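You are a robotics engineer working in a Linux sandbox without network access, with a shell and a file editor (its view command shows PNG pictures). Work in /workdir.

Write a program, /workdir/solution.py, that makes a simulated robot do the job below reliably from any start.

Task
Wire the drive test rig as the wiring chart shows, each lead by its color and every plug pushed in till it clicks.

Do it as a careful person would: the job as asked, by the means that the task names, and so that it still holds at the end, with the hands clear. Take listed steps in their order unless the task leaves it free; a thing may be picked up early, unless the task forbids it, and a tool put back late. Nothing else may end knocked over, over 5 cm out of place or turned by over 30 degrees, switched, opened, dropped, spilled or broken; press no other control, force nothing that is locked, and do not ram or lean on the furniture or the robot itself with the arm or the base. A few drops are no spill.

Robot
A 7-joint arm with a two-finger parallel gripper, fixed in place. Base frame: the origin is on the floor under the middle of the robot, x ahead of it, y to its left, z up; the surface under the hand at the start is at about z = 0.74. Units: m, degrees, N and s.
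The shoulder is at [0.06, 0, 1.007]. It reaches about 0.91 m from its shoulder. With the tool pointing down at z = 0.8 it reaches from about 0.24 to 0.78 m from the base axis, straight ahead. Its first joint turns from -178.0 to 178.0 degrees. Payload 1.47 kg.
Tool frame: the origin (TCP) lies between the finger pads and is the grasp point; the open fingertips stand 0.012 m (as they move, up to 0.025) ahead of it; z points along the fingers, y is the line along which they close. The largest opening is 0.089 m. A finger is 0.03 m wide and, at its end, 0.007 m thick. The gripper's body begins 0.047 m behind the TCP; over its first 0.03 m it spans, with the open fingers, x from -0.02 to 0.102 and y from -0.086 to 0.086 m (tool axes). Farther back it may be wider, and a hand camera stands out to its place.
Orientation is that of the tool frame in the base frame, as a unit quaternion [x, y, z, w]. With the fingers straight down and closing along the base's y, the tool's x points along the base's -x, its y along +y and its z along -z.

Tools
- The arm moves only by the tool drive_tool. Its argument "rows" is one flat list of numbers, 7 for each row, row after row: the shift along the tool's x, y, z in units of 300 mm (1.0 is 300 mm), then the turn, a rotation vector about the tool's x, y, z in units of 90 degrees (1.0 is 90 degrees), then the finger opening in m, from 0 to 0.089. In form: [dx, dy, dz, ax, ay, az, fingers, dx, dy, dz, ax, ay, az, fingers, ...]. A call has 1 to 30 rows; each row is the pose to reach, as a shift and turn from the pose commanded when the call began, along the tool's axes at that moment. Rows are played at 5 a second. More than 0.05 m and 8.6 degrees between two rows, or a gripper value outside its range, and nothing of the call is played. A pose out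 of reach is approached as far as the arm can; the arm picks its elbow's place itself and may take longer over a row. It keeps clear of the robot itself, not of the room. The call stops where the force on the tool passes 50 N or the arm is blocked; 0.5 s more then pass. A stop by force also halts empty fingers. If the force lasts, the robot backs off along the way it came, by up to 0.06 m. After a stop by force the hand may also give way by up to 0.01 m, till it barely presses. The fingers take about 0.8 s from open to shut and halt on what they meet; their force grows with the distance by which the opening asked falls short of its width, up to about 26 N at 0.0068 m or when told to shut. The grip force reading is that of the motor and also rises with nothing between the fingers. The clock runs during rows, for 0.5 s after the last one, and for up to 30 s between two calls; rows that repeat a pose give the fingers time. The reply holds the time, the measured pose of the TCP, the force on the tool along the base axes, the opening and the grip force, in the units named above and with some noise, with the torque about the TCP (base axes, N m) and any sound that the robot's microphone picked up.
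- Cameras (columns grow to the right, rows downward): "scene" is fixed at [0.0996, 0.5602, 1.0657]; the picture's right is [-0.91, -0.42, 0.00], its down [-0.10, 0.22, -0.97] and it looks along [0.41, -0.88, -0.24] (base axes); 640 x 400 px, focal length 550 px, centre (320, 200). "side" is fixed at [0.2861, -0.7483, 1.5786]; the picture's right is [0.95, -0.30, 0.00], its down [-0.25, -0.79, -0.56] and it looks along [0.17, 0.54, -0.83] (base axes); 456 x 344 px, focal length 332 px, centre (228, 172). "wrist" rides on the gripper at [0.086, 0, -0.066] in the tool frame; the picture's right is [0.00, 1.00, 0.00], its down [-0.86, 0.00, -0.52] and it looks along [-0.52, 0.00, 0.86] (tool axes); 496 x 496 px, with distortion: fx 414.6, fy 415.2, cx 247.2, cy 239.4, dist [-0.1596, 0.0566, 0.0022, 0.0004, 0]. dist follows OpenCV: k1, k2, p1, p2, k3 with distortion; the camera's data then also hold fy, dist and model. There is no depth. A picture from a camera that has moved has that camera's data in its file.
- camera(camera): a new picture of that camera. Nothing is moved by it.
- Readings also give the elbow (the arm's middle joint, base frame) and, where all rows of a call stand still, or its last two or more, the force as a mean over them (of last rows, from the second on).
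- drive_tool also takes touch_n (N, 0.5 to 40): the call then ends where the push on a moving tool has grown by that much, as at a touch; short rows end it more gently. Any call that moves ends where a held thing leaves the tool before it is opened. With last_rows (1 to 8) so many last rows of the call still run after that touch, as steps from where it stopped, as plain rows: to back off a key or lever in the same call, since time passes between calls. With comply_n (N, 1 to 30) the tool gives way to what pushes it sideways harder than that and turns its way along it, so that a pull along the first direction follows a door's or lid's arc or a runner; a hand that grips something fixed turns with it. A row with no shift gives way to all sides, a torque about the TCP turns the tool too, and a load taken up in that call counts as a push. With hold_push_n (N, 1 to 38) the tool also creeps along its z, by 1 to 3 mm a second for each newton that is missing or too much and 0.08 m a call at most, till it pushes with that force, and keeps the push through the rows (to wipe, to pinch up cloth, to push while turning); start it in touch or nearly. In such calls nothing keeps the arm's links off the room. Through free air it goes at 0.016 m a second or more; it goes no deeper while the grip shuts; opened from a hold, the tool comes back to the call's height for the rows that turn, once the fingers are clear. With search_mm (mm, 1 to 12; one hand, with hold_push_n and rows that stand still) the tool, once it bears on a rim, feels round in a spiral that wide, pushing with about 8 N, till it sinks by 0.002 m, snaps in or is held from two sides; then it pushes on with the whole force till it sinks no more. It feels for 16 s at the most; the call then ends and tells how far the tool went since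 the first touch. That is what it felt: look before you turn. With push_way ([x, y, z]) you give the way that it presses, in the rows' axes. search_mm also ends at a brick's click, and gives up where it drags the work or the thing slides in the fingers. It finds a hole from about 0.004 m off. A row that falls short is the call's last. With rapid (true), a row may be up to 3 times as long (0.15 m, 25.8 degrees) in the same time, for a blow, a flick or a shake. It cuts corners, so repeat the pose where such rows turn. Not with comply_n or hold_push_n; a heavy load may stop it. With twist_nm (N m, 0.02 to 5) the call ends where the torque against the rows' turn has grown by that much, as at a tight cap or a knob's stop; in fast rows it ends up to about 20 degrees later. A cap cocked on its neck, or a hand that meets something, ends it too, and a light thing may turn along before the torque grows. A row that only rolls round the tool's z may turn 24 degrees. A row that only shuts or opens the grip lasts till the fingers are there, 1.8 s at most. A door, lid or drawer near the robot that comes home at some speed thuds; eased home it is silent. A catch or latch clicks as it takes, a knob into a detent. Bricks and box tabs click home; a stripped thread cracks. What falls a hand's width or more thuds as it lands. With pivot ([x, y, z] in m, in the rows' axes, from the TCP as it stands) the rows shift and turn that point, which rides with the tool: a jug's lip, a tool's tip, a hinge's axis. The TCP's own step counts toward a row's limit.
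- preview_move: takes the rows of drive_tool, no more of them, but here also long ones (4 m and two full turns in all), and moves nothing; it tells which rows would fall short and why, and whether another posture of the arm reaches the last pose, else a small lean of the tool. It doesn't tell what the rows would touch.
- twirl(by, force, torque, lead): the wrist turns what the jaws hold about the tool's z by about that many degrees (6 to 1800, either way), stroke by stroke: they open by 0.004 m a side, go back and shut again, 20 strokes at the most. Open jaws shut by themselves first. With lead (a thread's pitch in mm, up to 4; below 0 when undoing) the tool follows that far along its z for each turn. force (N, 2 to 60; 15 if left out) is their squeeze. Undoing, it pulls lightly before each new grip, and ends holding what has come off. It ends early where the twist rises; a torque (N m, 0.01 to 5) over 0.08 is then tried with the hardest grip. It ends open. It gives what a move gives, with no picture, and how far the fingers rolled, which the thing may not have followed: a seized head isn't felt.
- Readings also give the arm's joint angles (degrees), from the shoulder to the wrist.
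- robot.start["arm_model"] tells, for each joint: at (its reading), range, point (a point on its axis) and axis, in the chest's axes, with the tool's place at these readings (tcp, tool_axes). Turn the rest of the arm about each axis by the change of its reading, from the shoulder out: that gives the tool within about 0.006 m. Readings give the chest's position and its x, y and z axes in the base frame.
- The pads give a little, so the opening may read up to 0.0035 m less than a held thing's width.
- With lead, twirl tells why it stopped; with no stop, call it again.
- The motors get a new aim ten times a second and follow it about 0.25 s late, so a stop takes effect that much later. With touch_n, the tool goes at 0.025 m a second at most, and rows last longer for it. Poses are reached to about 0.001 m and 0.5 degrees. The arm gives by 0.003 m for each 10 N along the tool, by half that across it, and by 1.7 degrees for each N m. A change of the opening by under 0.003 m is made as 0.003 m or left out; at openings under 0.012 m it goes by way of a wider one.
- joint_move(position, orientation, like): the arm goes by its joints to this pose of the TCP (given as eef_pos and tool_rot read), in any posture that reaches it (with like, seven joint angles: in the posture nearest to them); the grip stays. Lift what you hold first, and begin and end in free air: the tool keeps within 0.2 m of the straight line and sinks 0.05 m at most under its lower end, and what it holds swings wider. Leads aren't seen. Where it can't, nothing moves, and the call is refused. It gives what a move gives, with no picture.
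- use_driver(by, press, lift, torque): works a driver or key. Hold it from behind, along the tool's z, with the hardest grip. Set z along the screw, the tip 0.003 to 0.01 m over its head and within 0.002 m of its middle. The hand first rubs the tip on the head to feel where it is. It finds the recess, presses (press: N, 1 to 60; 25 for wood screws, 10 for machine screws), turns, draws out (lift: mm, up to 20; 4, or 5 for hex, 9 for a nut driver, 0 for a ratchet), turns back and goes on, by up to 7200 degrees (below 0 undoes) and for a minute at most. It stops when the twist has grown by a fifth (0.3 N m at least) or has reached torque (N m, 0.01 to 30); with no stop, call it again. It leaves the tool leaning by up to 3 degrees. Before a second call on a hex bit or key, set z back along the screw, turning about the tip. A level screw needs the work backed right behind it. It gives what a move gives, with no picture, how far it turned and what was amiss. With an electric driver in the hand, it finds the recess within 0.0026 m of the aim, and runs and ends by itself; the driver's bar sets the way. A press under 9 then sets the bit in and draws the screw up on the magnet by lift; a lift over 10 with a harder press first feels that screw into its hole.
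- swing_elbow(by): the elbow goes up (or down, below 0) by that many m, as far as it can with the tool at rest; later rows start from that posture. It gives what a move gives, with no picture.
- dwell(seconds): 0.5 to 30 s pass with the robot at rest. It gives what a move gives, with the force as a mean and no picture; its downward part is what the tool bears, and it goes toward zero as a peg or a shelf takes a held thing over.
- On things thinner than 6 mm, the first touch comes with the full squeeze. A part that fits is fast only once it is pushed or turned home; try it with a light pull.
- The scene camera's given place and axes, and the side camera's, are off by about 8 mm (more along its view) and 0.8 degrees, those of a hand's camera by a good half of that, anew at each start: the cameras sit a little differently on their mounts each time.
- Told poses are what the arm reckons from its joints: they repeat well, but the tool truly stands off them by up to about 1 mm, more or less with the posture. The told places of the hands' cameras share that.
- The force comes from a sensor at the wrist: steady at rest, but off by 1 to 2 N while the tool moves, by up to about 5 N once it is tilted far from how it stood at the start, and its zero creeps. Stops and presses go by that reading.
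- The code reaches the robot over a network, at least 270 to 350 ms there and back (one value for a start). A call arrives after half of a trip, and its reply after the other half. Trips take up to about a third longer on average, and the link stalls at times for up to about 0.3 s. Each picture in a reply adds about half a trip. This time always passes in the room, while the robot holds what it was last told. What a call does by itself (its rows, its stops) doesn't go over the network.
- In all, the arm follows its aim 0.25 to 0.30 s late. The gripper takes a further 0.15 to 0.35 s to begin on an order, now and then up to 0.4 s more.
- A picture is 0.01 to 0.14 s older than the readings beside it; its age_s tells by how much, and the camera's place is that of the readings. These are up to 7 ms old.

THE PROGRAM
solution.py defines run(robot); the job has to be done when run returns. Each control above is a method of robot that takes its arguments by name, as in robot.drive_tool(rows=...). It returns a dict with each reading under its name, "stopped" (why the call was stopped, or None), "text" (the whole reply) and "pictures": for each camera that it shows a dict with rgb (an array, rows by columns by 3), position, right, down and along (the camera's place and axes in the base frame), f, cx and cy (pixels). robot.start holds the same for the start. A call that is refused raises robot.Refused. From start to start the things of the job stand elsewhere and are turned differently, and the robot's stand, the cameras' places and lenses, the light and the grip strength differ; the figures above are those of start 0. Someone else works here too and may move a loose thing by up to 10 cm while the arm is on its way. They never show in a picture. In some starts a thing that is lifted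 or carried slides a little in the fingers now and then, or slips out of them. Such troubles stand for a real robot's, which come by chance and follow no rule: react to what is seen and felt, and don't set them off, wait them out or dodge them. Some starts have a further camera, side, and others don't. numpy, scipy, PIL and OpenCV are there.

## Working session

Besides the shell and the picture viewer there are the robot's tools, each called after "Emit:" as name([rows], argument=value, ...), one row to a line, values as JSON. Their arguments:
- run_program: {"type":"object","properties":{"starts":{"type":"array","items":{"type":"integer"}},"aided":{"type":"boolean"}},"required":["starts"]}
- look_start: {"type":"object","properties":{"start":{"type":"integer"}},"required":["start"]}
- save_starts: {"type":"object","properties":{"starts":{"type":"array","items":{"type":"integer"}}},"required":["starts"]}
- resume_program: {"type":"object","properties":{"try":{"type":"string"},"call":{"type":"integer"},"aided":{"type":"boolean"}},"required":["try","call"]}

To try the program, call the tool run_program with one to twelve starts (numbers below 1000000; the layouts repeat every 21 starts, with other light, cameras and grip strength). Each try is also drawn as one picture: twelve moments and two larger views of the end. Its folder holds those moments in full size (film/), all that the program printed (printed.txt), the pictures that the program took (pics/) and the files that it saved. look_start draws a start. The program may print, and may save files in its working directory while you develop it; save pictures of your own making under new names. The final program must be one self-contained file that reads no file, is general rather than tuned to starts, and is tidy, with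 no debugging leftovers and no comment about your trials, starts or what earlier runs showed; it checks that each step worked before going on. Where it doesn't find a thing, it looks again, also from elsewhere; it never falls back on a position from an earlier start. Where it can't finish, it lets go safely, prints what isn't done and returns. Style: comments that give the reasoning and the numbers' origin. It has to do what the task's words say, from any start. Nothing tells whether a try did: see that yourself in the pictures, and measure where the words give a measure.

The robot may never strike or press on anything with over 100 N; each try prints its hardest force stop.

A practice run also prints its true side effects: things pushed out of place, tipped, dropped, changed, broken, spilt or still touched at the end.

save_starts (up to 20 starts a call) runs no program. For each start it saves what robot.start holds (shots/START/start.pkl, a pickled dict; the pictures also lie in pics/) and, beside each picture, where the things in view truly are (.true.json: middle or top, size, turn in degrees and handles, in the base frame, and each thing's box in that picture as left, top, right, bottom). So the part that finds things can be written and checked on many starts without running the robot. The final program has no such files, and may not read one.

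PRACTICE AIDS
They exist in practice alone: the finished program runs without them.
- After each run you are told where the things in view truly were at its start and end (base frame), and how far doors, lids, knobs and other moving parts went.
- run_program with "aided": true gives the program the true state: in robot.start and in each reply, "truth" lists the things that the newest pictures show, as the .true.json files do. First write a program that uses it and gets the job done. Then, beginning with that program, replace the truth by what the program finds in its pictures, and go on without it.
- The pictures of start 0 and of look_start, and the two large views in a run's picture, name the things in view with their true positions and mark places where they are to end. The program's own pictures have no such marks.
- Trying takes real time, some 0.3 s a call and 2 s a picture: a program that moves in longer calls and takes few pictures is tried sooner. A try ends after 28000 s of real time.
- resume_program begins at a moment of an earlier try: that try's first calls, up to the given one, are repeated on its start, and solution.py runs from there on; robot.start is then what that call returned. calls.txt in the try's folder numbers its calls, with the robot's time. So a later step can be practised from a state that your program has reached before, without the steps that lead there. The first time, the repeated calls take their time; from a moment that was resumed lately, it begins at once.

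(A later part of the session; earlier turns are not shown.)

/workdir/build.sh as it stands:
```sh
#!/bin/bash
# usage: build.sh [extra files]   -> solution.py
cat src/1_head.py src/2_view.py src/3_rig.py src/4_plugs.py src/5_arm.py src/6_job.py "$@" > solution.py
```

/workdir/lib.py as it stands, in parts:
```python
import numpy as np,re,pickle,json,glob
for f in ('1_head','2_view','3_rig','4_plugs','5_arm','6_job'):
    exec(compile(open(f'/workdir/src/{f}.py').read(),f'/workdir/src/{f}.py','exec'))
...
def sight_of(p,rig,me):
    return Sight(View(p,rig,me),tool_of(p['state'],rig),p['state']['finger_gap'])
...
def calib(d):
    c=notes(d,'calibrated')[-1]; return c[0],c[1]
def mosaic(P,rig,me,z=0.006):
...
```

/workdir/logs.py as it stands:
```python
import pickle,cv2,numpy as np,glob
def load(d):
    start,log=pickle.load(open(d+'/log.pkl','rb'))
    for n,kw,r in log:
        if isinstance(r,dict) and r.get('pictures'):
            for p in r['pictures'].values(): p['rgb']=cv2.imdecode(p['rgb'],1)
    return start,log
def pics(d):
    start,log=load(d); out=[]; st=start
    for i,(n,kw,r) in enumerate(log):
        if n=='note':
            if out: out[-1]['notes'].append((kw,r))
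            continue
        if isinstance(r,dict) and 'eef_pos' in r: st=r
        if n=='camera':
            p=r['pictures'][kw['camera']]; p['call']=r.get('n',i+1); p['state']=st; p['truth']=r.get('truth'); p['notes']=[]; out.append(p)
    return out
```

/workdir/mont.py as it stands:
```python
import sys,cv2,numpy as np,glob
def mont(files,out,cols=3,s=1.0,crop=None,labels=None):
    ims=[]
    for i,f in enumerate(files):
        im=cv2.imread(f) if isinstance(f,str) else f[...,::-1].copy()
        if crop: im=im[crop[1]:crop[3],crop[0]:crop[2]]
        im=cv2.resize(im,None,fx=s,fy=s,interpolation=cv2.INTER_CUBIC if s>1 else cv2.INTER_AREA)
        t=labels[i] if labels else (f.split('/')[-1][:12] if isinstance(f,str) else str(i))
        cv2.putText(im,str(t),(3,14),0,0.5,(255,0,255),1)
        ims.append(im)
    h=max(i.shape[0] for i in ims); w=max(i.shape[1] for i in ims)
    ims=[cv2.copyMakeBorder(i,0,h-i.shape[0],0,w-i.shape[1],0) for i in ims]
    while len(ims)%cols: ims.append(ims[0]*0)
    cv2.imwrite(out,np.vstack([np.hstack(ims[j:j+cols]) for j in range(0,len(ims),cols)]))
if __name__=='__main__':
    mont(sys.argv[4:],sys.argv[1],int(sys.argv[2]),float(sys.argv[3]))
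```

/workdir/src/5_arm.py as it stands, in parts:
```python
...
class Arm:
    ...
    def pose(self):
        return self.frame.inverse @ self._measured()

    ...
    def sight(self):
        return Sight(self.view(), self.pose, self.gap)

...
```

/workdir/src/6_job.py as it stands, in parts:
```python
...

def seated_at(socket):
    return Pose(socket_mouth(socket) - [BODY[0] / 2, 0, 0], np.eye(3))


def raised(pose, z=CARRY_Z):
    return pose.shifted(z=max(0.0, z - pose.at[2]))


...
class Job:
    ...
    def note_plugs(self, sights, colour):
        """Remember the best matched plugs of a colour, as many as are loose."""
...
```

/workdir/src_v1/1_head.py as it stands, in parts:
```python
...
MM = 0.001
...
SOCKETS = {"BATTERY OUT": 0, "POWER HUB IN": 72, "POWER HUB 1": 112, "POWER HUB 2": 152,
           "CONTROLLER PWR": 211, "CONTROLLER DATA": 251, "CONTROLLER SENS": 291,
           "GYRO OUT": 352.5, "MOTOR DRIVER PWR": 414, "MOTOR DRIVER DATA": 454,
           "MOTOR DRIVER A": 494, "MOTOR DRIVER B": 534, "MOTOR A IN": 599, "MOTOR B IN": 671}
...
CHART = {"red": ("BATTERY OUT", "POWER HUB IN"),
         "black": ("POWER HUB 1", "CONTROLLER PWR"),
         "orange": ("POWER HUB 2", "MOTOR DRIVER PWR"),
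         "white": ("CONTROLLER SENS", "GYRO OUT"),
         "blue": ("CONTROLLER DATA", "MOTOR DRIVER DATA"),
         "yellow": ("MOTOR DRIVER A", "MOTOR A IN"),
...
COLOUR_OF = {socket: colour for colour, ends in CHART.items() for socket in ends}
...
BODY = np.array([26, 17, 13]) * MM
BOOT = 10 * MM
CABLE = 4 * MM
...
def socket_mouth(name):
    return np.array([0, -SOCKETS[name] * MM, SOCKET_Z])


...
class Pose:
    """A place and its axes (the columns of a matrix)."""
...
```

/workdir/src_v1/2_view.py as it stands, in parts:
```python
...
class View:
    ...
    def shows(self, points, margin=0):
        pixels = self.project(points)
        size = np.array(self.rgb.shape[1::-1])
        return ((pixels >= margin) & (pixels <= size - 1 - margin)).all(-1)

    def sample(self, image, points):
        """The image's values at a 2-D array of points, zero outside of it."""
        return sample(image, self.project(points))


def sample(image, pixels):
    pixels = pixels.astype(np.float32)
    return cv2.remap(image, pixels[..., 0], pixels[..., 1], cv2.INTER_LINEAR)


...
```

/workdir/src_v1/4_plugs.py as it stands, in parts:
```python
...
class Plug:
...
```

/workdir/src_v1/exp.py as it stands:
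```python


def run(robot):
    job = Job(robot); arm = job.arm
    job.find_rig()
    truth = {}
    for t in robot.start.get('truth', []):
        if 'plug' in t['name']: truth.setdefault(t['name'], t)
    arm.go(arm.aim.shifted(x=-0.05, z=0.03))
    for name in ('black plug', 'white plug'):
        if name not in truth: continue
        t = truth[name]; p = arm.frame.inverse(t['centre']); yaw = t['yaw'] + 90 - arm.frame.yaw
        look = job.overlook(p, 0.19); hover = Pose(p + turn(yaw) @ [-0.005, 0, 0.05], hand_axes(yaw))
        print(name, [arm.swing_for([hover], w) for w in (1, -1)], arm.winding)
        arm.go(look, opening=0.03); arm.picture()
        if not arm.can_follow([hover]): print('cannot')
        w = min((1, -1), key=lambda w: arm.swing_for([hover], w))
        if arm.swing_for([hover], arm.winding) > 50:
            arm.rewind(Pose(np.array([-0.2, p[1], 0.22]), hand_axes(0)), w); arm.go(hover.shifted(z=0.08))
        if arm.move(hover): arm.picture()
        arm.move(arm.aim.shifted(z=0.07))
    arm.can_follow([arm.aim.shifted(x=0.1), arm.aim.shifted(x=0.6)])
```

```bash
cd /workdir && ls runs | xargs && tail -c 600 src/exp.py && grep -c "def run" solution.py
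```

```text
003_start0 004_start0 005_start0 006_start0 007_start0 008_start11 008_start12 008_start19 008_start4 008_start5 008_start8 009_start0 009_start4 009_start5 009_start8 010_start1 010_start10 010_start13 010_start14 010_start15 010_start16 010_start17 010_start2 010_start3 010_start6 010_start7 010_start9

def run(robot):
    job = Job(robot)
    job.find_rig()
    job.survey()
    print('agreeing', [r for n, k, r in _log if k == 'calibrated'][0][2])
3
```

Emit:
run_program(starts=[0,4,5,8,11,12,18,19,20])

```text
start 0: the program ran to its end; ended at 49 s after 42 calls; force stops 0; side effects: none; picture: runs/011_start0/film.png
truly, at the start (base frame, m): red lead middle [0.282, 0.014, 0.743]; red plug middle [0.377, 0.033, 0.747], turned -93.0 degrees; red plug middle [0.375, -0.015, 0.746], turned -93.0 degrees; black lead middle [0.397, 0.023, 0.743]; black plug middle [0.496, 0.001, 0.746], turned -117.0 degrees; black plug middle [0.475, -0.042, 0.746], turned -117.0 degrees; orange lead middle [0.349, -0.193, 0.743]; orange plug middle [0.449, -0.114, 0.746], turned -65.0 degrees; orange plug middle [0.475, -0.157, 0.746], turned -64.0 degrees; white lead middle [0.363, -0.204, 0.745]; white plug middle [0.458, -0.21, 0.747], turned -110.0 degrees; white plug middle [0.444, -0.257, 0.746], turned -109.0 degrees; blue lead middle [0.338, -0.394, 0.743]; blue plug middle [0.435, -0.326, 0.746], turned -67.0 degrees; blue plug middle [0.454, -0.37, 0.746], turned -67.0 degrees; yellow lead middle [0.399, -0.478, 0.743]
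truly, at the end (base frame, m): red lead middle [0.282, 0.014, 0.743]; red plug middle [0.377, 0.033, 0.747], turned -93.0 degrees; red plug middle [0.375, -0.015, 0.746], turned -93.0 degrees; black lead middle [0.397, 0.023, 0.743]; black plug middle [0.496, 0.001, 0.746], turned -117.0 degrees; black plug middle [0.475, -0.042, 0.746], turned -117.0 degrees; orange lead middle [0.349, -0.193, 0.743]; orange plug middle [0.449, -0.114, 0.746], turned -65.0 degrees; orange plug middle [0.475, -0.157, 0.746], turned -64.0 degrees; white lead middle [0.363, -0.204, 0.745]; white plug middle [0.458, -0.21, 0.747], turned -110.0 degrees; white plug middle [0.444, -0.257, 0.746], turned -109.0 degrees; blue lead middle [0.338, -0.394, 0.743]; blue plug middle [0.435, -0.326, 0.746], turned -67.0 degrees; blue plug middle [0.454, -0.37, 0.746], turned -67.0 degrees; yellow lead middle [0.399, -0.478, 0.743]
agreeing [3 4 4 4 4 4]
wall 40 cpu 4 calls 42

start 4: the program ran to its end; ended at 48 s after 42 calls; force stops 0; side effects: none; picture: runs/011_start4/film.png
truly, at the start (base frame, m): red lead middle [0.699, 0.015, 0.743]; red plug middle [0.766, -0.054, 0.746], turned -150.0 degrees; red plug middle [0.725, -0.077, 0.746], turned -150.0 degrees; black lead middle [0.603, -0.047, 0.743]; black plug middle [0.654, -0.134, 0.746], turned -163.0 degrees; black plug middle [0.609, -0.148, 0.746], turned -163.0 degrees; orange lead middle [0.481, -0.167, 0.742]; orange plug middle [0.594, -0.228, 0.746], turned -129.0 degrees; orange plug middle [0.564, -0.265, 0.746], turned -129.0 degrees; white lead middle [0.425, -0.237, 0.743]; white plug middle [0.501, -0.296, 0.746], turned -142.0 degrees; white plug middle [0.464, -0.325, 0.746], turned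 -142.0 degrees; blue lead middle [0.361, -0.277, 0.743]; blue plug middle [0.42, -0.379, 0.746], turned -162.0 degrees; blue plug middle [0.375, -0.394, 0.746], turned -162.0 degrees; yellow lead middle [0.317, -0.423, 0.743]
truly, at the end (base frame, m): red lead middle [0.699, 0.015, 0.743]; red plug middle [0.766, -0.054, 0.746], turned -150.0 degrees; red plug middle [0.725, -0.077, 0.746], turned -150.0 degrees; black lead middle [0.603, -0.047, 0.743]; black plug middle [0.654, -0.134, 0.746], turned -163.0 degrees; black plug middle [0.609, -0.148, 0.746], turned -163.0 degrees; orange lead middle [0.481, -0.167, 0.742]; orange plug middle [0.594, -0.228, 0.746], turned -129.0 degrees; orange plug middle [0.564, -0.265, 0.746], turned -129.0 degrees; white lead middle [0.425, -0.237, 0.743]; white plug middle [0.501, -0.296, 0.746], turned -142.0 degrees; white plug middle [0.464, -0.325, 0.746], turned -142.0 degrees; blue lead middle [0.361, -0.277, 0.743]; blue plug middle [0.42, -0.379, 0.746], turned -162.0 degrees; blue plug middle [0.375, -0.394, 0.746], turned -162.0 degrees; yellow lead middle [0.317, -0.423, 0.743]
agreeing [5 5 4 3 4 3]
wall 40 cpu 5 calls 42

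start 5: the program ran to its end; ended at 52 s after 42 calls; force stops 0; side effects: none; picture: runs/011_start5/film.png
truly, at the start (base frame, m): red lead middle [0.405, 0.546, 0.743]; red plug middle [0.501, 0.558, 0.746], turned -97.0 degrees; red plug middle [0.495, 0.511, 0.746], turned -97.0 degrees; black lead middle [0.461, 0.475, 0.743]; black plug middle [0.559, 0.508, 0.746], turned -100.0 degrees; black plug middle [0.551, 0.46, 0.746], turned -100.0 degrees; orange lead middle [0.433, 0.364, 0.742]; orange plug middle [0.556, 0.406, 0.746], turned -77.0 degrees; orange plug middle [0.56, 0.358, 0.746], turned -81.0 degrees; white lead middle [0.46, 0.296, 0.743]; white plug middle [0.551, 0.303, 0.746], turned -104.0 degrees; white plug middle [0.552, 0.254, 0.746], turned -103.0 degrees; blue lead middle [0.402, 0.126, 0.743]; blue plug middle [0.519, 0.141, 0.746], turned -94.0 degrees; blue plug middle [0.516, 0.094, 0.746], turned -94.0 degrees; yellow lead middle [0.425, 0.031, 0.743]
truly, at the end (base frame, m): red lead middle [0.405, 0.546, 0.743]; red plug middle [0.501, 0.558, 0.746], turned -97.0 degrees; red plug middle [0.495, 0.511, 0.746], turned -97.0 degrees; black lead middle [0.461, 0.475, 0.743]; black plug middle [0.559, 0.508, 0.746], turned -100.0 degrees; black plug middle [0.551, 0.46, 0.746], turned -100.0 degrees; orange lead middle [0.433, 0.364, 0.742]; orange plug middle [0.556, 0.406, 0.746], turned -77.0 degrees; orange plug middle [0.56, 0.358, 0.746], turned -81.0 degrees; white lead middle [0.46, 0.296, 0.743]; white plug middle [0.551, 0.303, 0.746], turned -104.0 degrees; white plug middle [0.552, 0.254, 0.746], turned -103.0 degrees; blue lead middle [0.402, 0.126, 0.743]; blue plug middle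 [0.519, 0.141, 0.746], turned -94.0 degrees; blue plug middle [0.516, 0.094, 0.746], turned -94.0 degrees; yellow lead middle [0.425, 0.031, 0.743]
agreeing [4 4 4 4 4 4]
wall 39 cpu 5 calls 42

start 8: the program ran to its end; ended at 50 s after 42 calls; force stops 0; side effects: none; picture: runs/011_start8/film.png
truly, at the start (base frame, m): red lead middle [0.38, 0.349, 0.743]; red plug middle [0.472, 0.378, 0.746], turned -87.0 degrees; red plug middle [0.474, 0.33, 0.746], turned -87.0 degrees; black lead middle [0.455, 0.449, 0.743]; black plug middle [0.556, 0.441, 0.746], turned -108.0 degrees; black plug middle [0.541, 0.395, 0.746], turned -108.0 degrees; orange lead middle [0.382, 0.274, 0.742]; orange plug middle [0.509, 0.293, 0.746], turned -92.0 degrees; orange plug middle [0.508, 0.245, 0.746], turned -92.0 degrees; white lead middle [0.466, 0.203, 0.743]; white plug middle [0.562, 0.201, 0.746], turned -105.0 degrees; white plug middle [0.549, 0.155, 0.746], turned -105.0 degrees; blue lead middle [0.415, 0.011, 0.745]; blue plug middle [0.5, 0.091, 0.746], turned -61.0 degrees; blue plug middle [0.523, 0.049, 0.746], turned -61.0 degrees; yellow lead middle [0.349, -0.022, 0.743]
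truly, at the end (base frame, m): red lead middle [0.38, 0.349, 0.743]; red plug middle [0.472, 0.378, 0.746], turned -87.0 degrees; red plug middle [0.474, 0.33, 0.746], turned -87.0 degrees; black lead middle [0.455, 0.449, 0.743]; black plug middle [0.556, 0.441, 0.746], turned -108.0 degrees; black plug middle [0.541, 0.395, 0.746], turned -108.0 degrees; orange lead middle [0.382, 0.274, 0.742]; orange plug middle [0.509, 0.293, 0.746], turned -92.0 degrees; orange plug middle [0.508, 0.245, 0.746], turned -92.0 degrees; white lead middle [0.466, 0.203, 0.743]; white plug middle [0.562, 0.201, 0.746], turned -105.0 degrees; white plug middle [0.549, 0.155, 0.746], turned -105.0 degrees; blue lead middle [0.415, 0.011, 0.745]; blue plug middle [0.5, 0.091, 0.746], turned -61.0 degrees; blue plug middle [0.523, 0.049, 0.746], turned -61.0 degrees; yellow lead middle [0.349, -0.022, 0.743]
agreeing [4 4 4 3 4 2]
wall 38 cpu 5 calls 42

start 11: the program ran to its end; ended at 50 s after 42 calls; force stops 0; side effects: none; picture: runs/011_start11/film.png
truly, at the start (base frame, m): red lead middle [0.408, 0.458, 0.743]; red plug middle [0.502, 0.479, 0.746], turned -92.0 degrees; red plug middle [0.5, 0.431, 0.746], turned -92.0 degrees; black lead middle [0.357, 0.296, 0.743]; black plug middle [0.451, 0.332, 0.746], turned -83.0 degrees; black plug middle [0.457, 0.284, 0.746], turned -83.0 degrees; orange lead middle [0.435, 0.256, 0.742]; orange plug middle [0.547, 0.317, 0.746], turned -108.0 degrees; orange plug middle [0.532, 0.271, 0.746], turned -108.0 degrees; white lead middle [0.434, 0.165, 0.743]; white plug middle [0.53, 0.162, 0.746], turned -106.0 degrees; white plug middle [0.516, 0.116, 0.746], turned -106.0 degrees; blue lead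 middle [0.383, 0.007, 0.743]; blue plug middle [0.485, 0.066, 0.746], turned -72.0 degrees; blue plug middle [0.5, 0.021, 0.746], turned -72.0 degrees; yellow lead middle [0.446, -0.102, 0.744]
truly, at the end (base frame, m): red lead middle [0.408, 0.458, 0.743]; red plug middle [0.502, 0.479, 0.746], turned -92.0 degrees; red plug middle [0.5, 0.431, 0.746], turned -92.0 degrees; black lead middle [0.357, 0.296, 0.743]; black plug middle [0.451, 0.332, 0.746], turned -83.0 degrees; black plug middle [0.457, 0.284, 0.746], turned -83.0 degrees; orange lead middle [0.435, 0.256, 0.742]; orange plug middle [0.547, 0.317, 0.746], turned -108.0 degrees; orange plug middle [0.532, 0.271, 0.746], turned -108.0 degrees; white lead middle [0.434, 0.165, 0.743]; white plug middle [0.53, 0.162, 0.746], turned -106.0 degrees; white plug middle [0.516, 0.116, 0.746], turned -106.0 degrees; blue lead middle [0.383, 0.007, 0.743]; blue plug middle [0.485, 0.066, 0.746], turned -72.0 degrees; blue plug middle [0.5, 0.021, 0.746], turned -72.0 degrees; yellow lead middle [0.446, -0.102, 0.744]
agreeing [4 5 4 4 4 4]
wall 38 cpu 4 calls 42

start 12: the program ran to its end; ended at 50 s after 42 calls; force stops 0; side effects: none; picture: runs/011_start12/film.png
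truly, at the start (base frame, m): red lead middle [0.377, 0.339, 0.743]; red plug middle [0.443, 0.412, 0.746], turned -55.0 degrees; red plug middle [0.466, 0.369, 0.746], turned -55.0 degrees; black lead middle [0.349, 0.362, 0.745]; black plug middle [0.442, 0.306, 0.747], turned -131.0 degrees; black plug middle [0.385, 0.269, 0.748], turned -140.0 degrees; orange lead middle [0.382, 0.26, 0.743]; orange plug middle [0.509, 0.235, 0.746], turned -112.0 degrees; orange plug middle [0.49, 0.191, 0.746], turned -115.0 degrees; white lead middle [0.347, 0.042, 0.744]; white plug middle [0.431, 0.092, 0.746], turned -71.0 degrees; white plug middle [0.439, 0.049, 0.746], turned -71.0 degrees; blue lead middle [0.37, -0.02, 0.744]; blue plug middle [0.483, -0.009, 0.746], turned -101.0 degrees; blue plug middle [0.487, -0.058, 0.746], turned -95.0 degrees; yellow lead middle [0.344, -0.154, 0.744]
truly, at the end (base frame, m): red lead middle [0.377, 0.339, 0.743]; red plug middle [0.443, 0.412, 0.746], turned -55.0 degrees; red plug middle [0.466, 0.369, 0.746], turned -55.0 degrees; black lead middle [0.349, 0.362, 0.745]; black plug middle [0.442, 0.306, 0.747], turned -131.0 degrees; black plug middle [0.385, 0.269, 0.748], turned -140.0 degrees; orange lead middle [0.382, 0.26, 0.743]; orange plug middle [0.509, 0.235, 0.746], turned -112.0 degrees; orange plug middle [0.49, 0.191, 0.746], turned -115.0 degrees; white lead middle [0.347, 0.042, 0.744]; white plug middle [0.431, 0.092, 0.746], turned -71.0 degrees; white plug middle [0.439, 0.049, 0.746], turned -71.0 degrees; blue lead middle [0.37, -0.02, 0.744]; blue plug middle [0.483, -0.009, 0.746], turned -101.0 degrees; blue plug middle [0.487, -0.058, 0.746], turned -95.0 degrees; yellow lead middle [0.344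, -0.154, 0.744]
agreeing [4 6 4 4 4 4]
wall 41 cpu 4 calls 42

start 18: the program ran to its end; ended at 49 s after 42 calls; force stops 0; side effects: none; picture: runs/011_start18/film.png
truly, at the start (base frame, m): red lead middle [0.333, 0.276, 0.743]; red plug middle [0.429, 0.285, 0.746], turned -99.0 degrees; red plug middle [0.422, 0.237, 0.746], turned -99.0 degrees; black lead middle [0.372, 0.174, 0.743]; black plug middle [0.472, 0.189, 0.746], turned -95.0 degrees; black plug middle [0.468, 0.141, 0.746], turned -95.0 degrees; orange lead middle [0.321, 0.009, 0.742]; orange plug middle [0.429, 0.08, 0.746], turned -67.0 degrees; orange plug middle [0.447, 0.035, 0.746], turned -67.0 degrees; white lead middle [0.352, -0.068, 0.744]; white plug middle [0.439, -0.027, 0.746], turned -78.0 degrees; white plug middle [0.447, -0.07, 0.747], turned -76.0 degrees; blue lead middle [0.382, -0.118, 0.743]; blue plug middle [0.501, -0.122, 0.746], turned -101.0 degrees; blue plug middle [0.489, -0.168, 0.746], turned -105.0 degrees; yellow lead middle [0.345, -0.276, 0.743]
truly, at the end (base frame, m): red lead middle [0.333, 0.276, 0.743]; red plug middle [0.429, 0.285, 0.746], turned -99.0 degrees; red plug middle [0.422, 0.237, 0.746], turned -99.0 degrees; black lead middle [0.372, 0.174, 0.743]; black plug middle [0.472, 0.189, 0.746], turned -95.0 degrees; black plug middle [0.468, 0.141, 0.746], turned -95.0 degrees; orange lead middle [0.321, 0.009, 0.742]; orange plug middle [0.429, 0.08, 0.746], turned -67.0 degrees; orange plug middle [0.447, 0.035, 0.746], turned -67.0 degrees; white lead middle [0.352, -0.068, 0.744]; white plug middle [0.439, -0.027, 0.746], turned -78.0 degrees; white plug middle [0.447, -0.07, 0.747], turned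 -76.0 degrees; blue lead middle [0.382, -0.118, 0.743]; blue plug middle [0.501, -0.122, 0.746], turned -101.0 degrees; blue plug middle [0.489, -0.168, 0.746], turned -105.0 degrees; yellow lead middle [0.345, -0.276, 0.743]
agreeing [4 4 4 4 4 3]
wall 37 cpu 5 calls 42

start 19: the program ran to its end; ended at 52 s after 42 calls; force stops 0; side effects: none; picture: runs/011_start19/film.png
truly, at the start (base frame, m): red lead middle [0.367, 0.482, 0.743]; red plug middle [0.457, 0.515, 0.746], turned -85.0 degrees; red plug middle [0.462, 0.468, 0.746], turned -85.0 degrees; black lead middle [0.362, 0.335, 0.743]; black plug middle [0.444, 0.394, 0.746], turned -68.0 degrees; black plug middle [0.462, 0.35, 0.746], turned -68.0 degrees; orange lead middle [0.418, 0.245, 0.744]; orange plug middle [0.537, 0.293, 0.746], turned -77.0 degrees; orange plug middle [0.547, 0.247, 0.746], turned -78.0 degrees; white lead middle [0.459, 0.148, 0.75]; white plug middle [0.548, 0.176, 0.746], turned -86.0 degrees; white plug middle [0.552, 0.128, 0.746], turned -86.0 degrees; blue lead middle [0.375, 0.162, 0.743]; blue plug middle [0.48, 0.113, 0.746], turned -126.0 degrees; blue plug middle [0.456, 0.072, 0.746], turned -126.0 degrees; yellow lead middle [0.39, -0.023, 0.743]
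truly, at the end (base frame, m): red lead middle [0.367, 0.482, 0.743]; red plug middle [0.457, 0.515, 0.746], turned -85.0 degrees; red plug middle [0.462, 0.468, 0.746], turned -85.0 degrees; black lead middle [0.362, 0.335, 0.743]; black plug middle [0.444, 0.394, 0.746], turned -68.0 degrees; black plug middle [0.462, 0.35, 0.746], turned -68.0 degrees; orange lead middle [0.418, 0.245, 0.744]; orange plug middle [0.537, 0.293, 0.746], turned -77.0 degrees; orange plug middle [0.547, 0.247, 0.746], turned -78.0 degrees; white lead middle [0.459, 0.148, 0.75]; white plug middle [0.548, 0.176, 0.746], turned -86.0 degrees; white plug middle [0.552, 0.128, 0.746], turned -86.0 degrees; blue lead middle [0.375, 0.162, 0.743]; blue plug middle [0.48, 0.113, 0.746], turned -126.0 degrees; blue plug middle [0.456, 0.072, 0.746], turned -126.0 degrees; yellow lead middle [0.39, -0.023, 0.743]
agreeing [4 4 4 4 4 4]
wall 39 cpu 5 calls 42

start 20: the program ran to its end; ended at 48 s after 42 calls; force stops 0; side effects: none; picture: runs/011_start20/film.png
truly, at the start (base frame, m): red lead middle [0.713, 0.0, 0.743]; red plug middle [0.771, -0.078, 0.746], turned -158.0 degrees; red plug middle [0.726, -0.096, 0.746], turned -158.0 degrees; black lead middle [0.582, -0.083, 0.743]; black plug middle [0.673, -0.129, 0.746], turned -131.0 degrees; black plug middle [0.641, -0.166, 0.746], turned -131.0 degrees; orange lead middle [0.524, -0.168, 0.742]; orange plug middle [0.637, -0.229, 0.746], turned -129.0 degrees; orange plug middle [0.606, -0.267, 0.746], turned -129.0 degrees; white lead middle [0.435, -0.197, 0.743]; white plug middle [0.526, -0.229, 0.746], turned -124.0 degrees; white plug middle [0.5, -0.269, 0.746], turned -124.0 degrees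; blue lead middle [0.364, -0.215, 0.743]; blue plug middle [0.459, -0.285, 0.746], turned -138.0 degrees; blue plug middle [0.424, -0.317, 0.746], turned -138.0 degrees; yellow lead middle [0.268, -0.325, 0.743]
truly, at the end (base frame, m): red lead middle [0.713, 0.0, 0.743]; red plug middle [0.771, -0.078, 0.746], turned -158.0 degrees; red plug middle [0.726, -0.096, 0.746], turned -158.0 degrees; black lead middle [0.582, -0.083, 0.743]; black plug middle [0.673, -0.129, 0.746], turned -131.0 degrees; black plug middle [0.641, -0.166, 0.746], turned -131.0 degrees; orange lead middle [0.524, -0.168, 0.742]; orange plug middle [0.637, -0.229, 0.746], turned -129.0 degrees; orange plug middle [0.606, -0.267, 0.746], turned -129.0 degrees; white lead middle [0.435, -0.197, 0.743]; white plug middle [0.526, -0.229, 0.746], turned -124.0 degrees; white plug middle [0.5, -0.269, 0.746], turned -124.0 degrees; blue lead middle [0.364, -0.215, 0.743]; blue plug middle [0.459, -0.285, 0.746], turned -138.0 degrees; blue plug middle [0.424, -0.317, 0.746], turned -138.0 degrees; yellow lead middle [0.268, -0.325, 0.743]
agreeing [5 4 4 3 4 2]
wall 38 cpu 4 calls 42
```

```bash
cd /workdir && cat > t_all.py <<'E'
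from lib import *
out={}; ims=[]; lab=[]
for s in range(21):
    d=glob.glob(f'runs/01[01]_start{s}')[0]
    P=pics(d); rig,me=calib(d); st=load(d)[0]
    sights=[sight_of(p,rig,me) for p in P[-4:]]
    job=Job.__new__(Job); job.seated=set(); job.loose={}
    for c in CHART: job.note_plugs(sights,c)
    im=mosaic(P[-4:],rig,me)
    for c,pl in job.loose.items():
        for p in pl:
            a=p.pose.at/MM; b=p.pose([0.025,0,0])/MM
            cv2.line(im,(int(130-a[1]),int(50-a[0])),(int(130-b[1]),int(50-b[0])),(255,0,255),2)
    print(s,' '.join('%s %s'%(c[:3],'/'.join('%.2f'%p.match for p in pl)) for c,pl in job.loose.items()))
    ims.append(im[20:400,40:900]); lab.append(str(s))
    out[s]=dict(rig=(rig.at,rig.axes),me=me,dir=d)
pickle.dump(out,open('all21.pkl','wb'))
mont(ims,'v/a.png',3,0.76,labels=lab)
E
python3 t_all.py
```

```text
0 red 0.93/0.89 bla 0.87/0.87 ora 0.92/0.91 whi 0.91/0.89 blu 0.93/0.93 yel 0.95/0.94 gre 0.77/0.75
1 red 0.94/0.94 bla 0.90/0.89 ora 0.94/0.93 whi 0.93/0.88 blu 0.90/0.90 yel 0.93/0.91 gre 0.84/0.84
2 red 0.86/0.85 bla 0.87/0.84 ora 0.92/0.91 whi 0.89/0.88 blu 0.89/0.89 yel 0.94/0.92 gre 0.82/0.78
3 red 0.95/0.93 bla 0.90/0.77 ora 0.94/0.92 whi 0.90/0.86 blu 0.91/0.90 yel 0.90/0.89 gre 0.79/0.79
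4 red 0.88/0.88 bla 0.86/0.86 ora 0.91/0.90 whi 0.90/0.88 blu 0.89/0.88 yel 0.92/0.91 gre 0.82/0.81
5 red 0.92/0.85 bla 0.88/0.87 ora 0.92/0.92 whi 0.90/0.88 blu 0.89/0.88 yel 0.92/0.90 gre 0.83/0.81
6 red 0.92/0.91 bla 0.87/0.87 ora 0.95/0.94 whi 0.89/0.86 blu 0.93/0.93 yel 0.94/0.93 gre 0.84/0.84
7 red 0.90/0.90 bla 0.89/0.89 ora 0.91/0.90 whi 0.91/0.90 blu 0.94/0.94 yel 0.90/0.89 gre 0.83/0.83
8 red 0.95/0.92 bla 0.88/0.88 ora 0.93/0.91 whi 0.84/0.84 blu 0.94/0.91 yel 0.86/0.81 gre 0.86/0.86
9 red 0.93/0.92 bla 0.87/0.87 ora 0.94/0.91 whi 0.92/0.89 blu 0.92/0.89 yel 0.90/0.90 gre 0.85/0.84
10 red 0.95/0.93 bla 0.87/0.86 ora 0.94/0.91 whi 0.89/0.88 blu 0.90/0.89 yel 0.91/0.91 gre 0.84/0.83
11 red 0.94/0.92 bla 0.87/0.73 ora 0.95/0.92 whi 0.90/0.89 blu 0.93/0.92 yel 0.90/0.90 gre 0.86/0.85
12 red 0.90/0.88 bla 0.91/0.79 ora 0.94/0.90 whi 0.89/0.89 blu 0.92/0.88 yel 0.91/0.90 gre 0.87/0.84
13 red 0.94/0.93 bla 0.87/0.86 ora 0.92/0.89 whi 0.90/0.89 blu 0.94/0.92 yel 0.92/0.91 gre 0.83/0.81
14 red 0.94/0.87 bla 0.87/0.84 ora 0.92/0.91 whi 0.92/0.91 blu 0.91/0.90 yel 0.96/0.95 gre 0.84/0.83
15 red 0.94/0.93 bla 0.91/0.90 ora 0.94/0.93 whi 0.91/0.91 blu 0.94/0.92 yel 0.92/0.91 gre 0.86/0.85
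16 red 0.89/0.80 bla 0.88/0.88 ora 0.94/0.94 whi 0.87/0.86 blu 0.94/0.92 yel 0.92/0.92 gre 0.81/0.81
17 red 0.94/0.93 bla 0.90/0.76 ora 0.94/0.93 whi 0.90/0.89 blu 0.94/0.91 yel 0.88/0.88 gre 0.87/0.85
18 red 0.95/0.93 bla 0.85/0.85 ora 0.95/0.92 whi 0.88/0.88 blu 0.95/0.88 yel 0.94/0.94 gre 0.81/0.80
19 red 0.89/0.88 bla 0.84/0.83 ora 0.92/0.90 whi 0.89/0.88 blu 0.90/0.69 yel 0.88/0.87 gre 0.78/0.77
20 red 0.93/0.92 bla 0.88/0.86 ora 0.92/0.90 whi 0.93/0.91 blu 0.93/0.92 yel 0.96/0.95 gre 0.85/0.83
```

View /workdir/v/a.png

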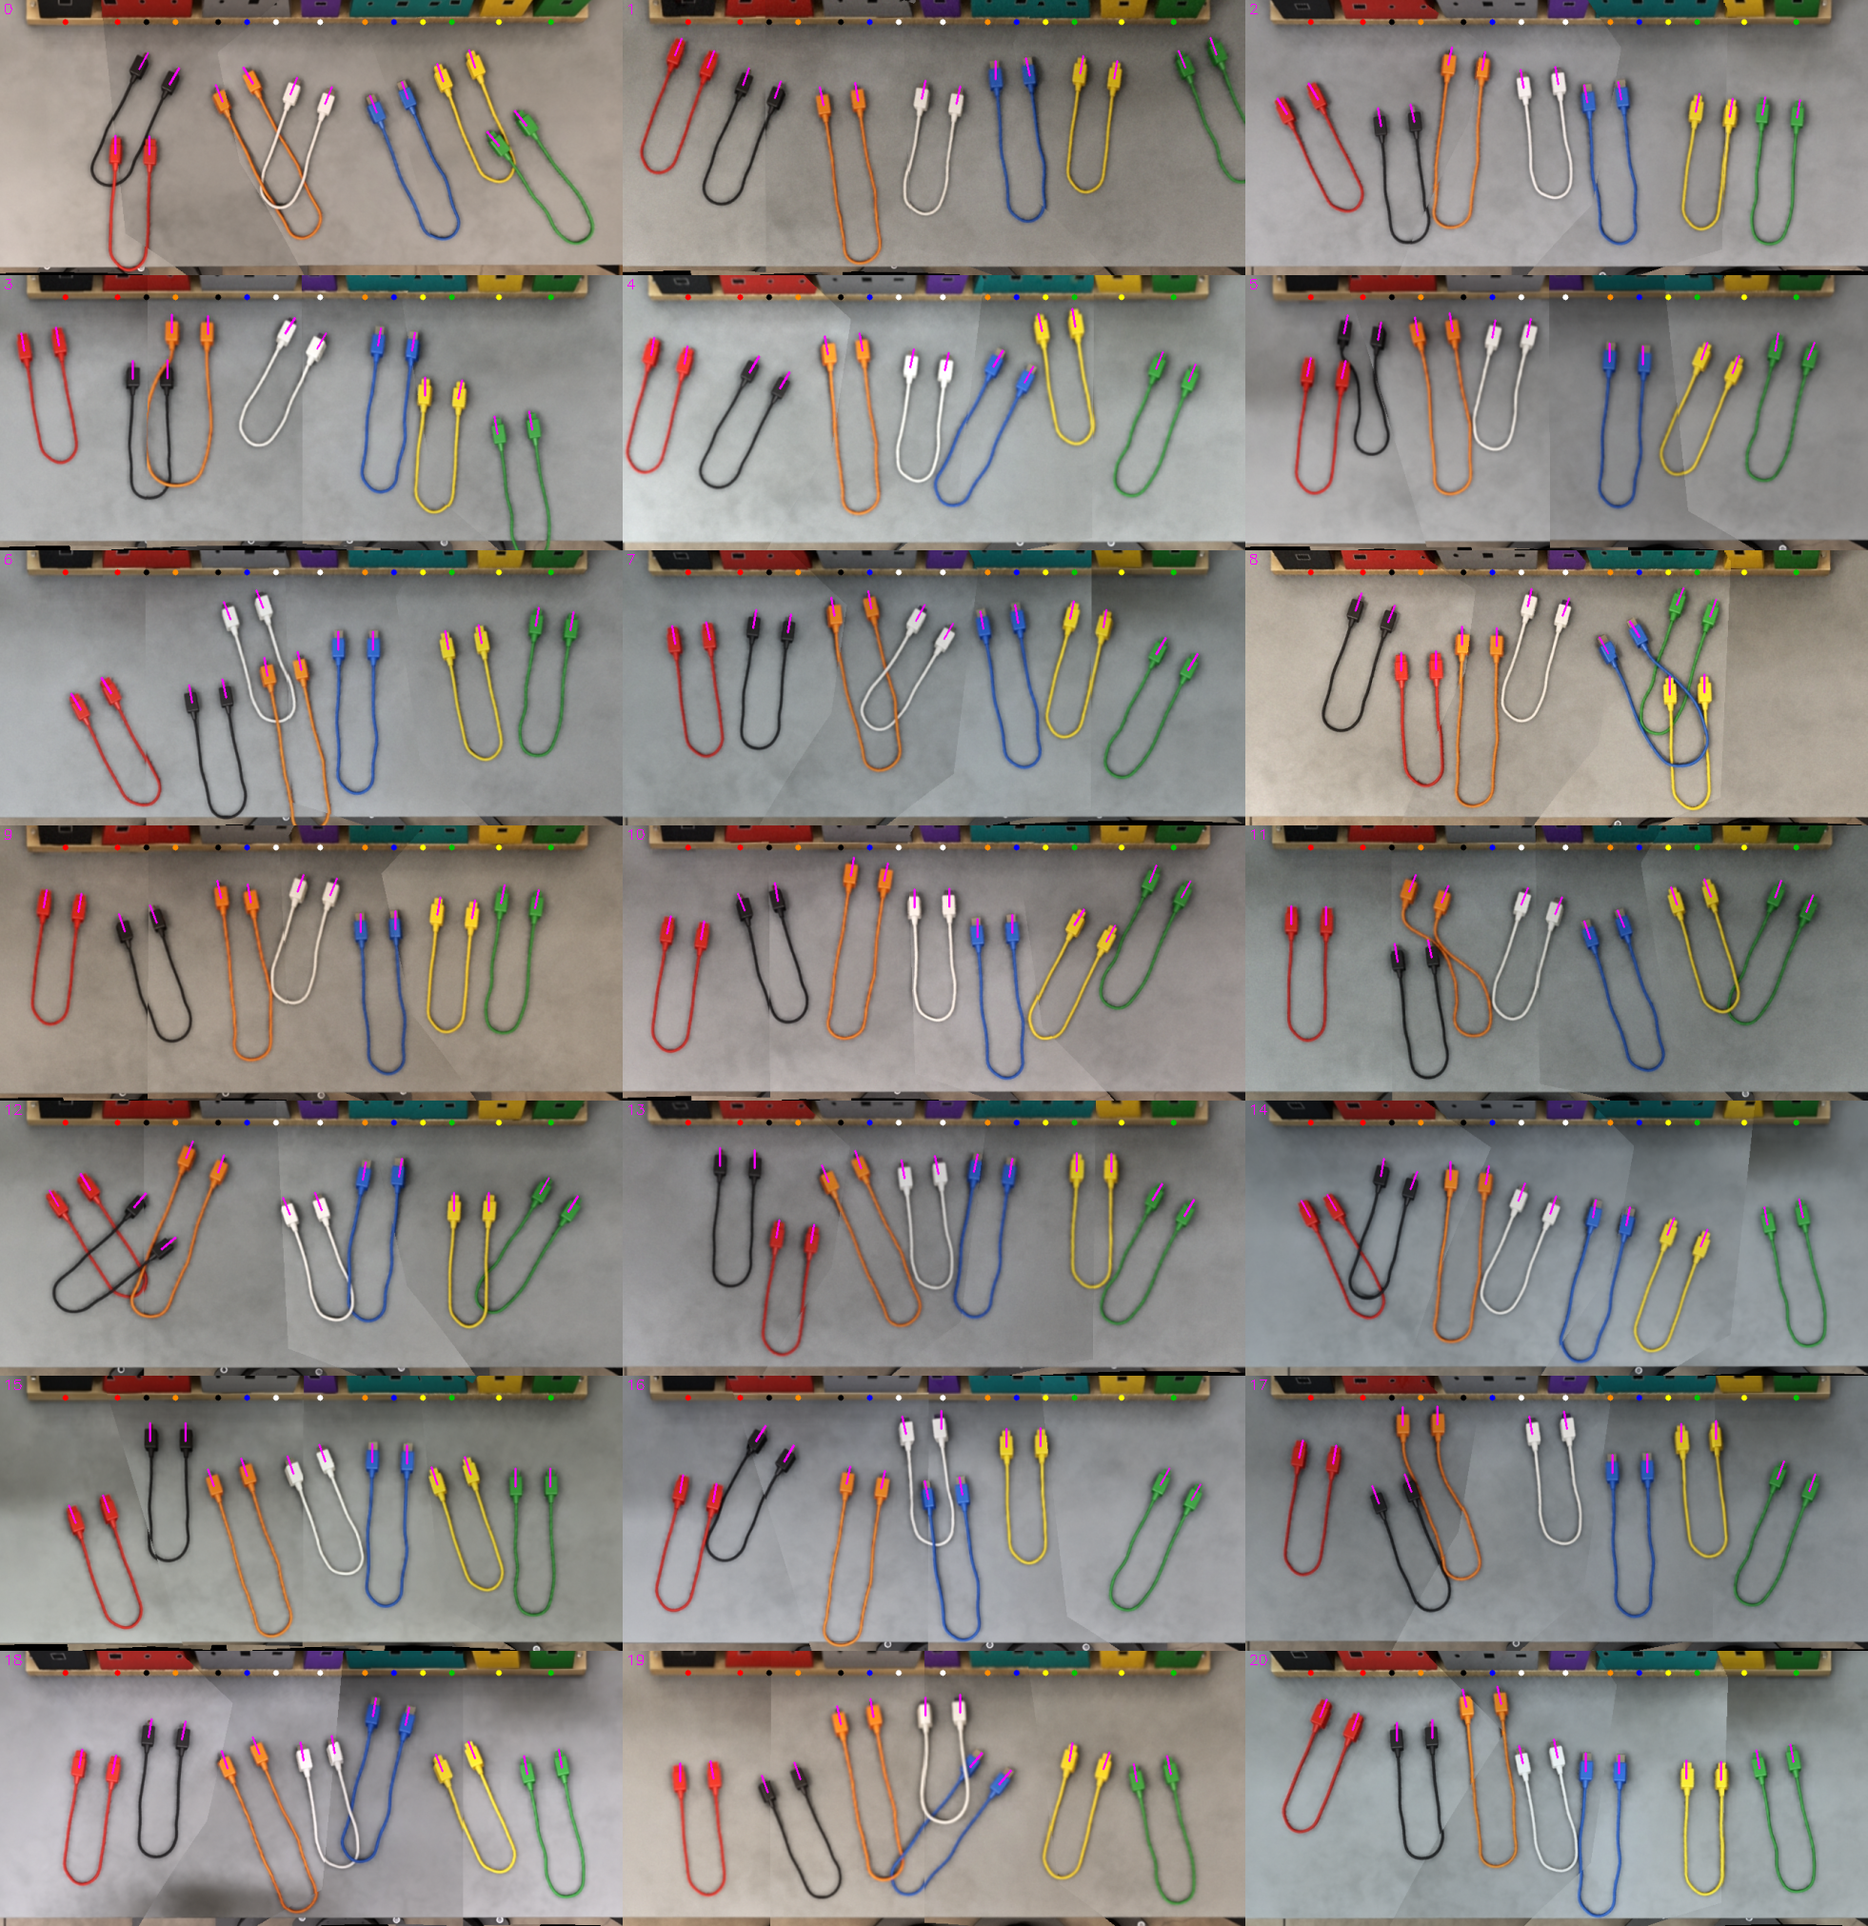

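```bash
cd /workdir && git init -q 2>/dev/null; mv src/6_job.py src/7_job.py && cat > src/6_leads.py <<'E'
# ---------------------------------------------------------------------------------------------
# Where the cables run
# ---------------------------------------------------------------------------------------------

LINK = 6 * MM       # a cable is kept as points this far apart, from its plug's boot on


def seated_at(socket):
    return Pose(socket_mouth(socket) - [BODY[0] / 2, 0, 0], np.eye(3))


def half_length(colour):
    """From a boot to the lead's middle; the leads are cut to suit the span they bridge."""
    left, right = CHART[colour]
    return (118 + 0.31 * (SOCKETS[right] - SOCKETS[left])) * MM


def sag(height, arc):
    """A cable's height along its length: its stiffness carries it 12 cm before it lies."""
    return CABLE / 2 + (height - CABLE / 2) * np.interp(arc / MM, [0, 20, 45, 95, 125],
                                                        [1, 0.92, 0.7, 0.25, 0])


def trace(sights, plug):
    """The points of a plug's cable up to the lead's middle.

    Many gently bent paths are grown side by side, and those that keep to the lead's colour
    survive.  Other colours count as neither, so a path runs on under a crossing cable.
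    """
    images = [(sight.view, sight.shares[plug.colour] - 0.4 * sight.bench) for sight in sights]
    bends = np.array([0, 4, -4, 10, -10, 18, -18, 28, -28])
    paths = plug.pose([[[-BODY[0] / 2 - BOOT, 0, 0]]])
    headings, scores = np.array([plug.pose.yaw + 180]), np.zeros(1)
    for arc in np.arange(LINK, half_length(plug.colour), LINK):
        parents = np.repeat(np.arange(len(paths)), len(bends))
        headings = (headings[:, None] + bends).ravel()
        scores = (scores[:, None] - (bends / 30) ** 2).ravel()
        last = paths[parents, -1]
        ends = last + LINK * np.c_[np.cos(np.radians(headings)), np.sin(np.radians(headings)),
                                   0 * headings]
        ends[:, 2] = sag(plug.pose.at[2], arc)
        probes = np.stack([ends, (ends + last) / 2])
        scores += np.max([np.where(view.shows(probes), view.sample(image, probes), -0.4)
                          for view, image in images], axis=0).mean(0)
        ranked = np.argsort(-scores)
        states = np.c_[ends[ranked, :2] / (1.5 * MM), headings[ranked] / 8].round()
        kept = ranked[np.sort(np.unique(states, axis=0, return_index=True)[1])[:300]]
        paths = np.concatenate([paths[parents[kept]], ends[kept, None]], axis=1)
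        headings, scores = headings[kept], scores[kept]
    return paths[0]


E
sed -i 's#src/6_job.py#src/6_leads.py src/7_job.py#' build.sh
sed -i "s/'6_job')/'6_leads','7_job')/" lib.py
python3 - <<'E'
s=open('/workdir/src/7_job.py').read()
a=s.index('def seated_at'); b=s.index('def raised')
open('/workdir/src/7_job.py','w').write(s[:a]+s[b:])
E
rm -rf .git
cat >> lib.py <<'E'
def px(p): 
    p=np.asarray(p)/MM; return np.stack([130-p[...,1],50-p[...,0]],-1)
def poly(im,pts,col=(255,0,255),w=1):
    cv2.polylines(im,[np.rint(px(pts)*16).astype(np.int32)],False,col,w,cv2.LINE_AA,4)
def layout(s):
    d=glob.glob(f'runs/01[01]_start{s}')[0]
    P=pics(d); rig,me=calib(d)
    return P,rig,me,[sight_of(p,rig,me) for p in P[-4:]]
E
cat > t_trace.py <<'E'
from lib import *
import time
ims=[];lab=[]
for s in (0,3,8,11,12,19):
    P,rig,me,sights=layout(s)
    job=Job.__new__(Job); job.seated=set(); job.loose={}
    im=mosaic(P[-4:],rig,me,0.002)
    for c in CHART: job.note_plugs(sights,c)
    t=time.time()
    for c in CHART:
        for p in job.loose[c]:
            tr=trace(sights,p); poly(im,tr); cv2.circle(im,tuple(px(tr[-1]).astype(int)),3,(0,255,255),-1)
    print(time.time()-t); ims.append(im); lab.append(str(s))
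for s in (4,8):
    d=f'runs/009_start{s}'; P=pics(d); rig,me=calib(d); sights=[sight_of(p,rig,me) for p in P[-4:]]
    im=mosaic(P[-4:],rig,me,0.015)
    for k in SOCKETS:
        tr=trace(sights,Plug(COLOUR_OF[k],seated_at(k))); poly(im,tr); cv2.circle(im,tuple(px(tr[-1]).astype(int)),3,(0,255,255),-1)
    ims.append(im); lab.append(str(s))
mont(ims,'v/a.png',2,1,labels=lab)
E
python3 t_trace.py
```

```text
2.941579580307007
2.8726494312286377
3.1770431995391846
2.9212212562561035
2.440504550933838
2.990130662918091
```

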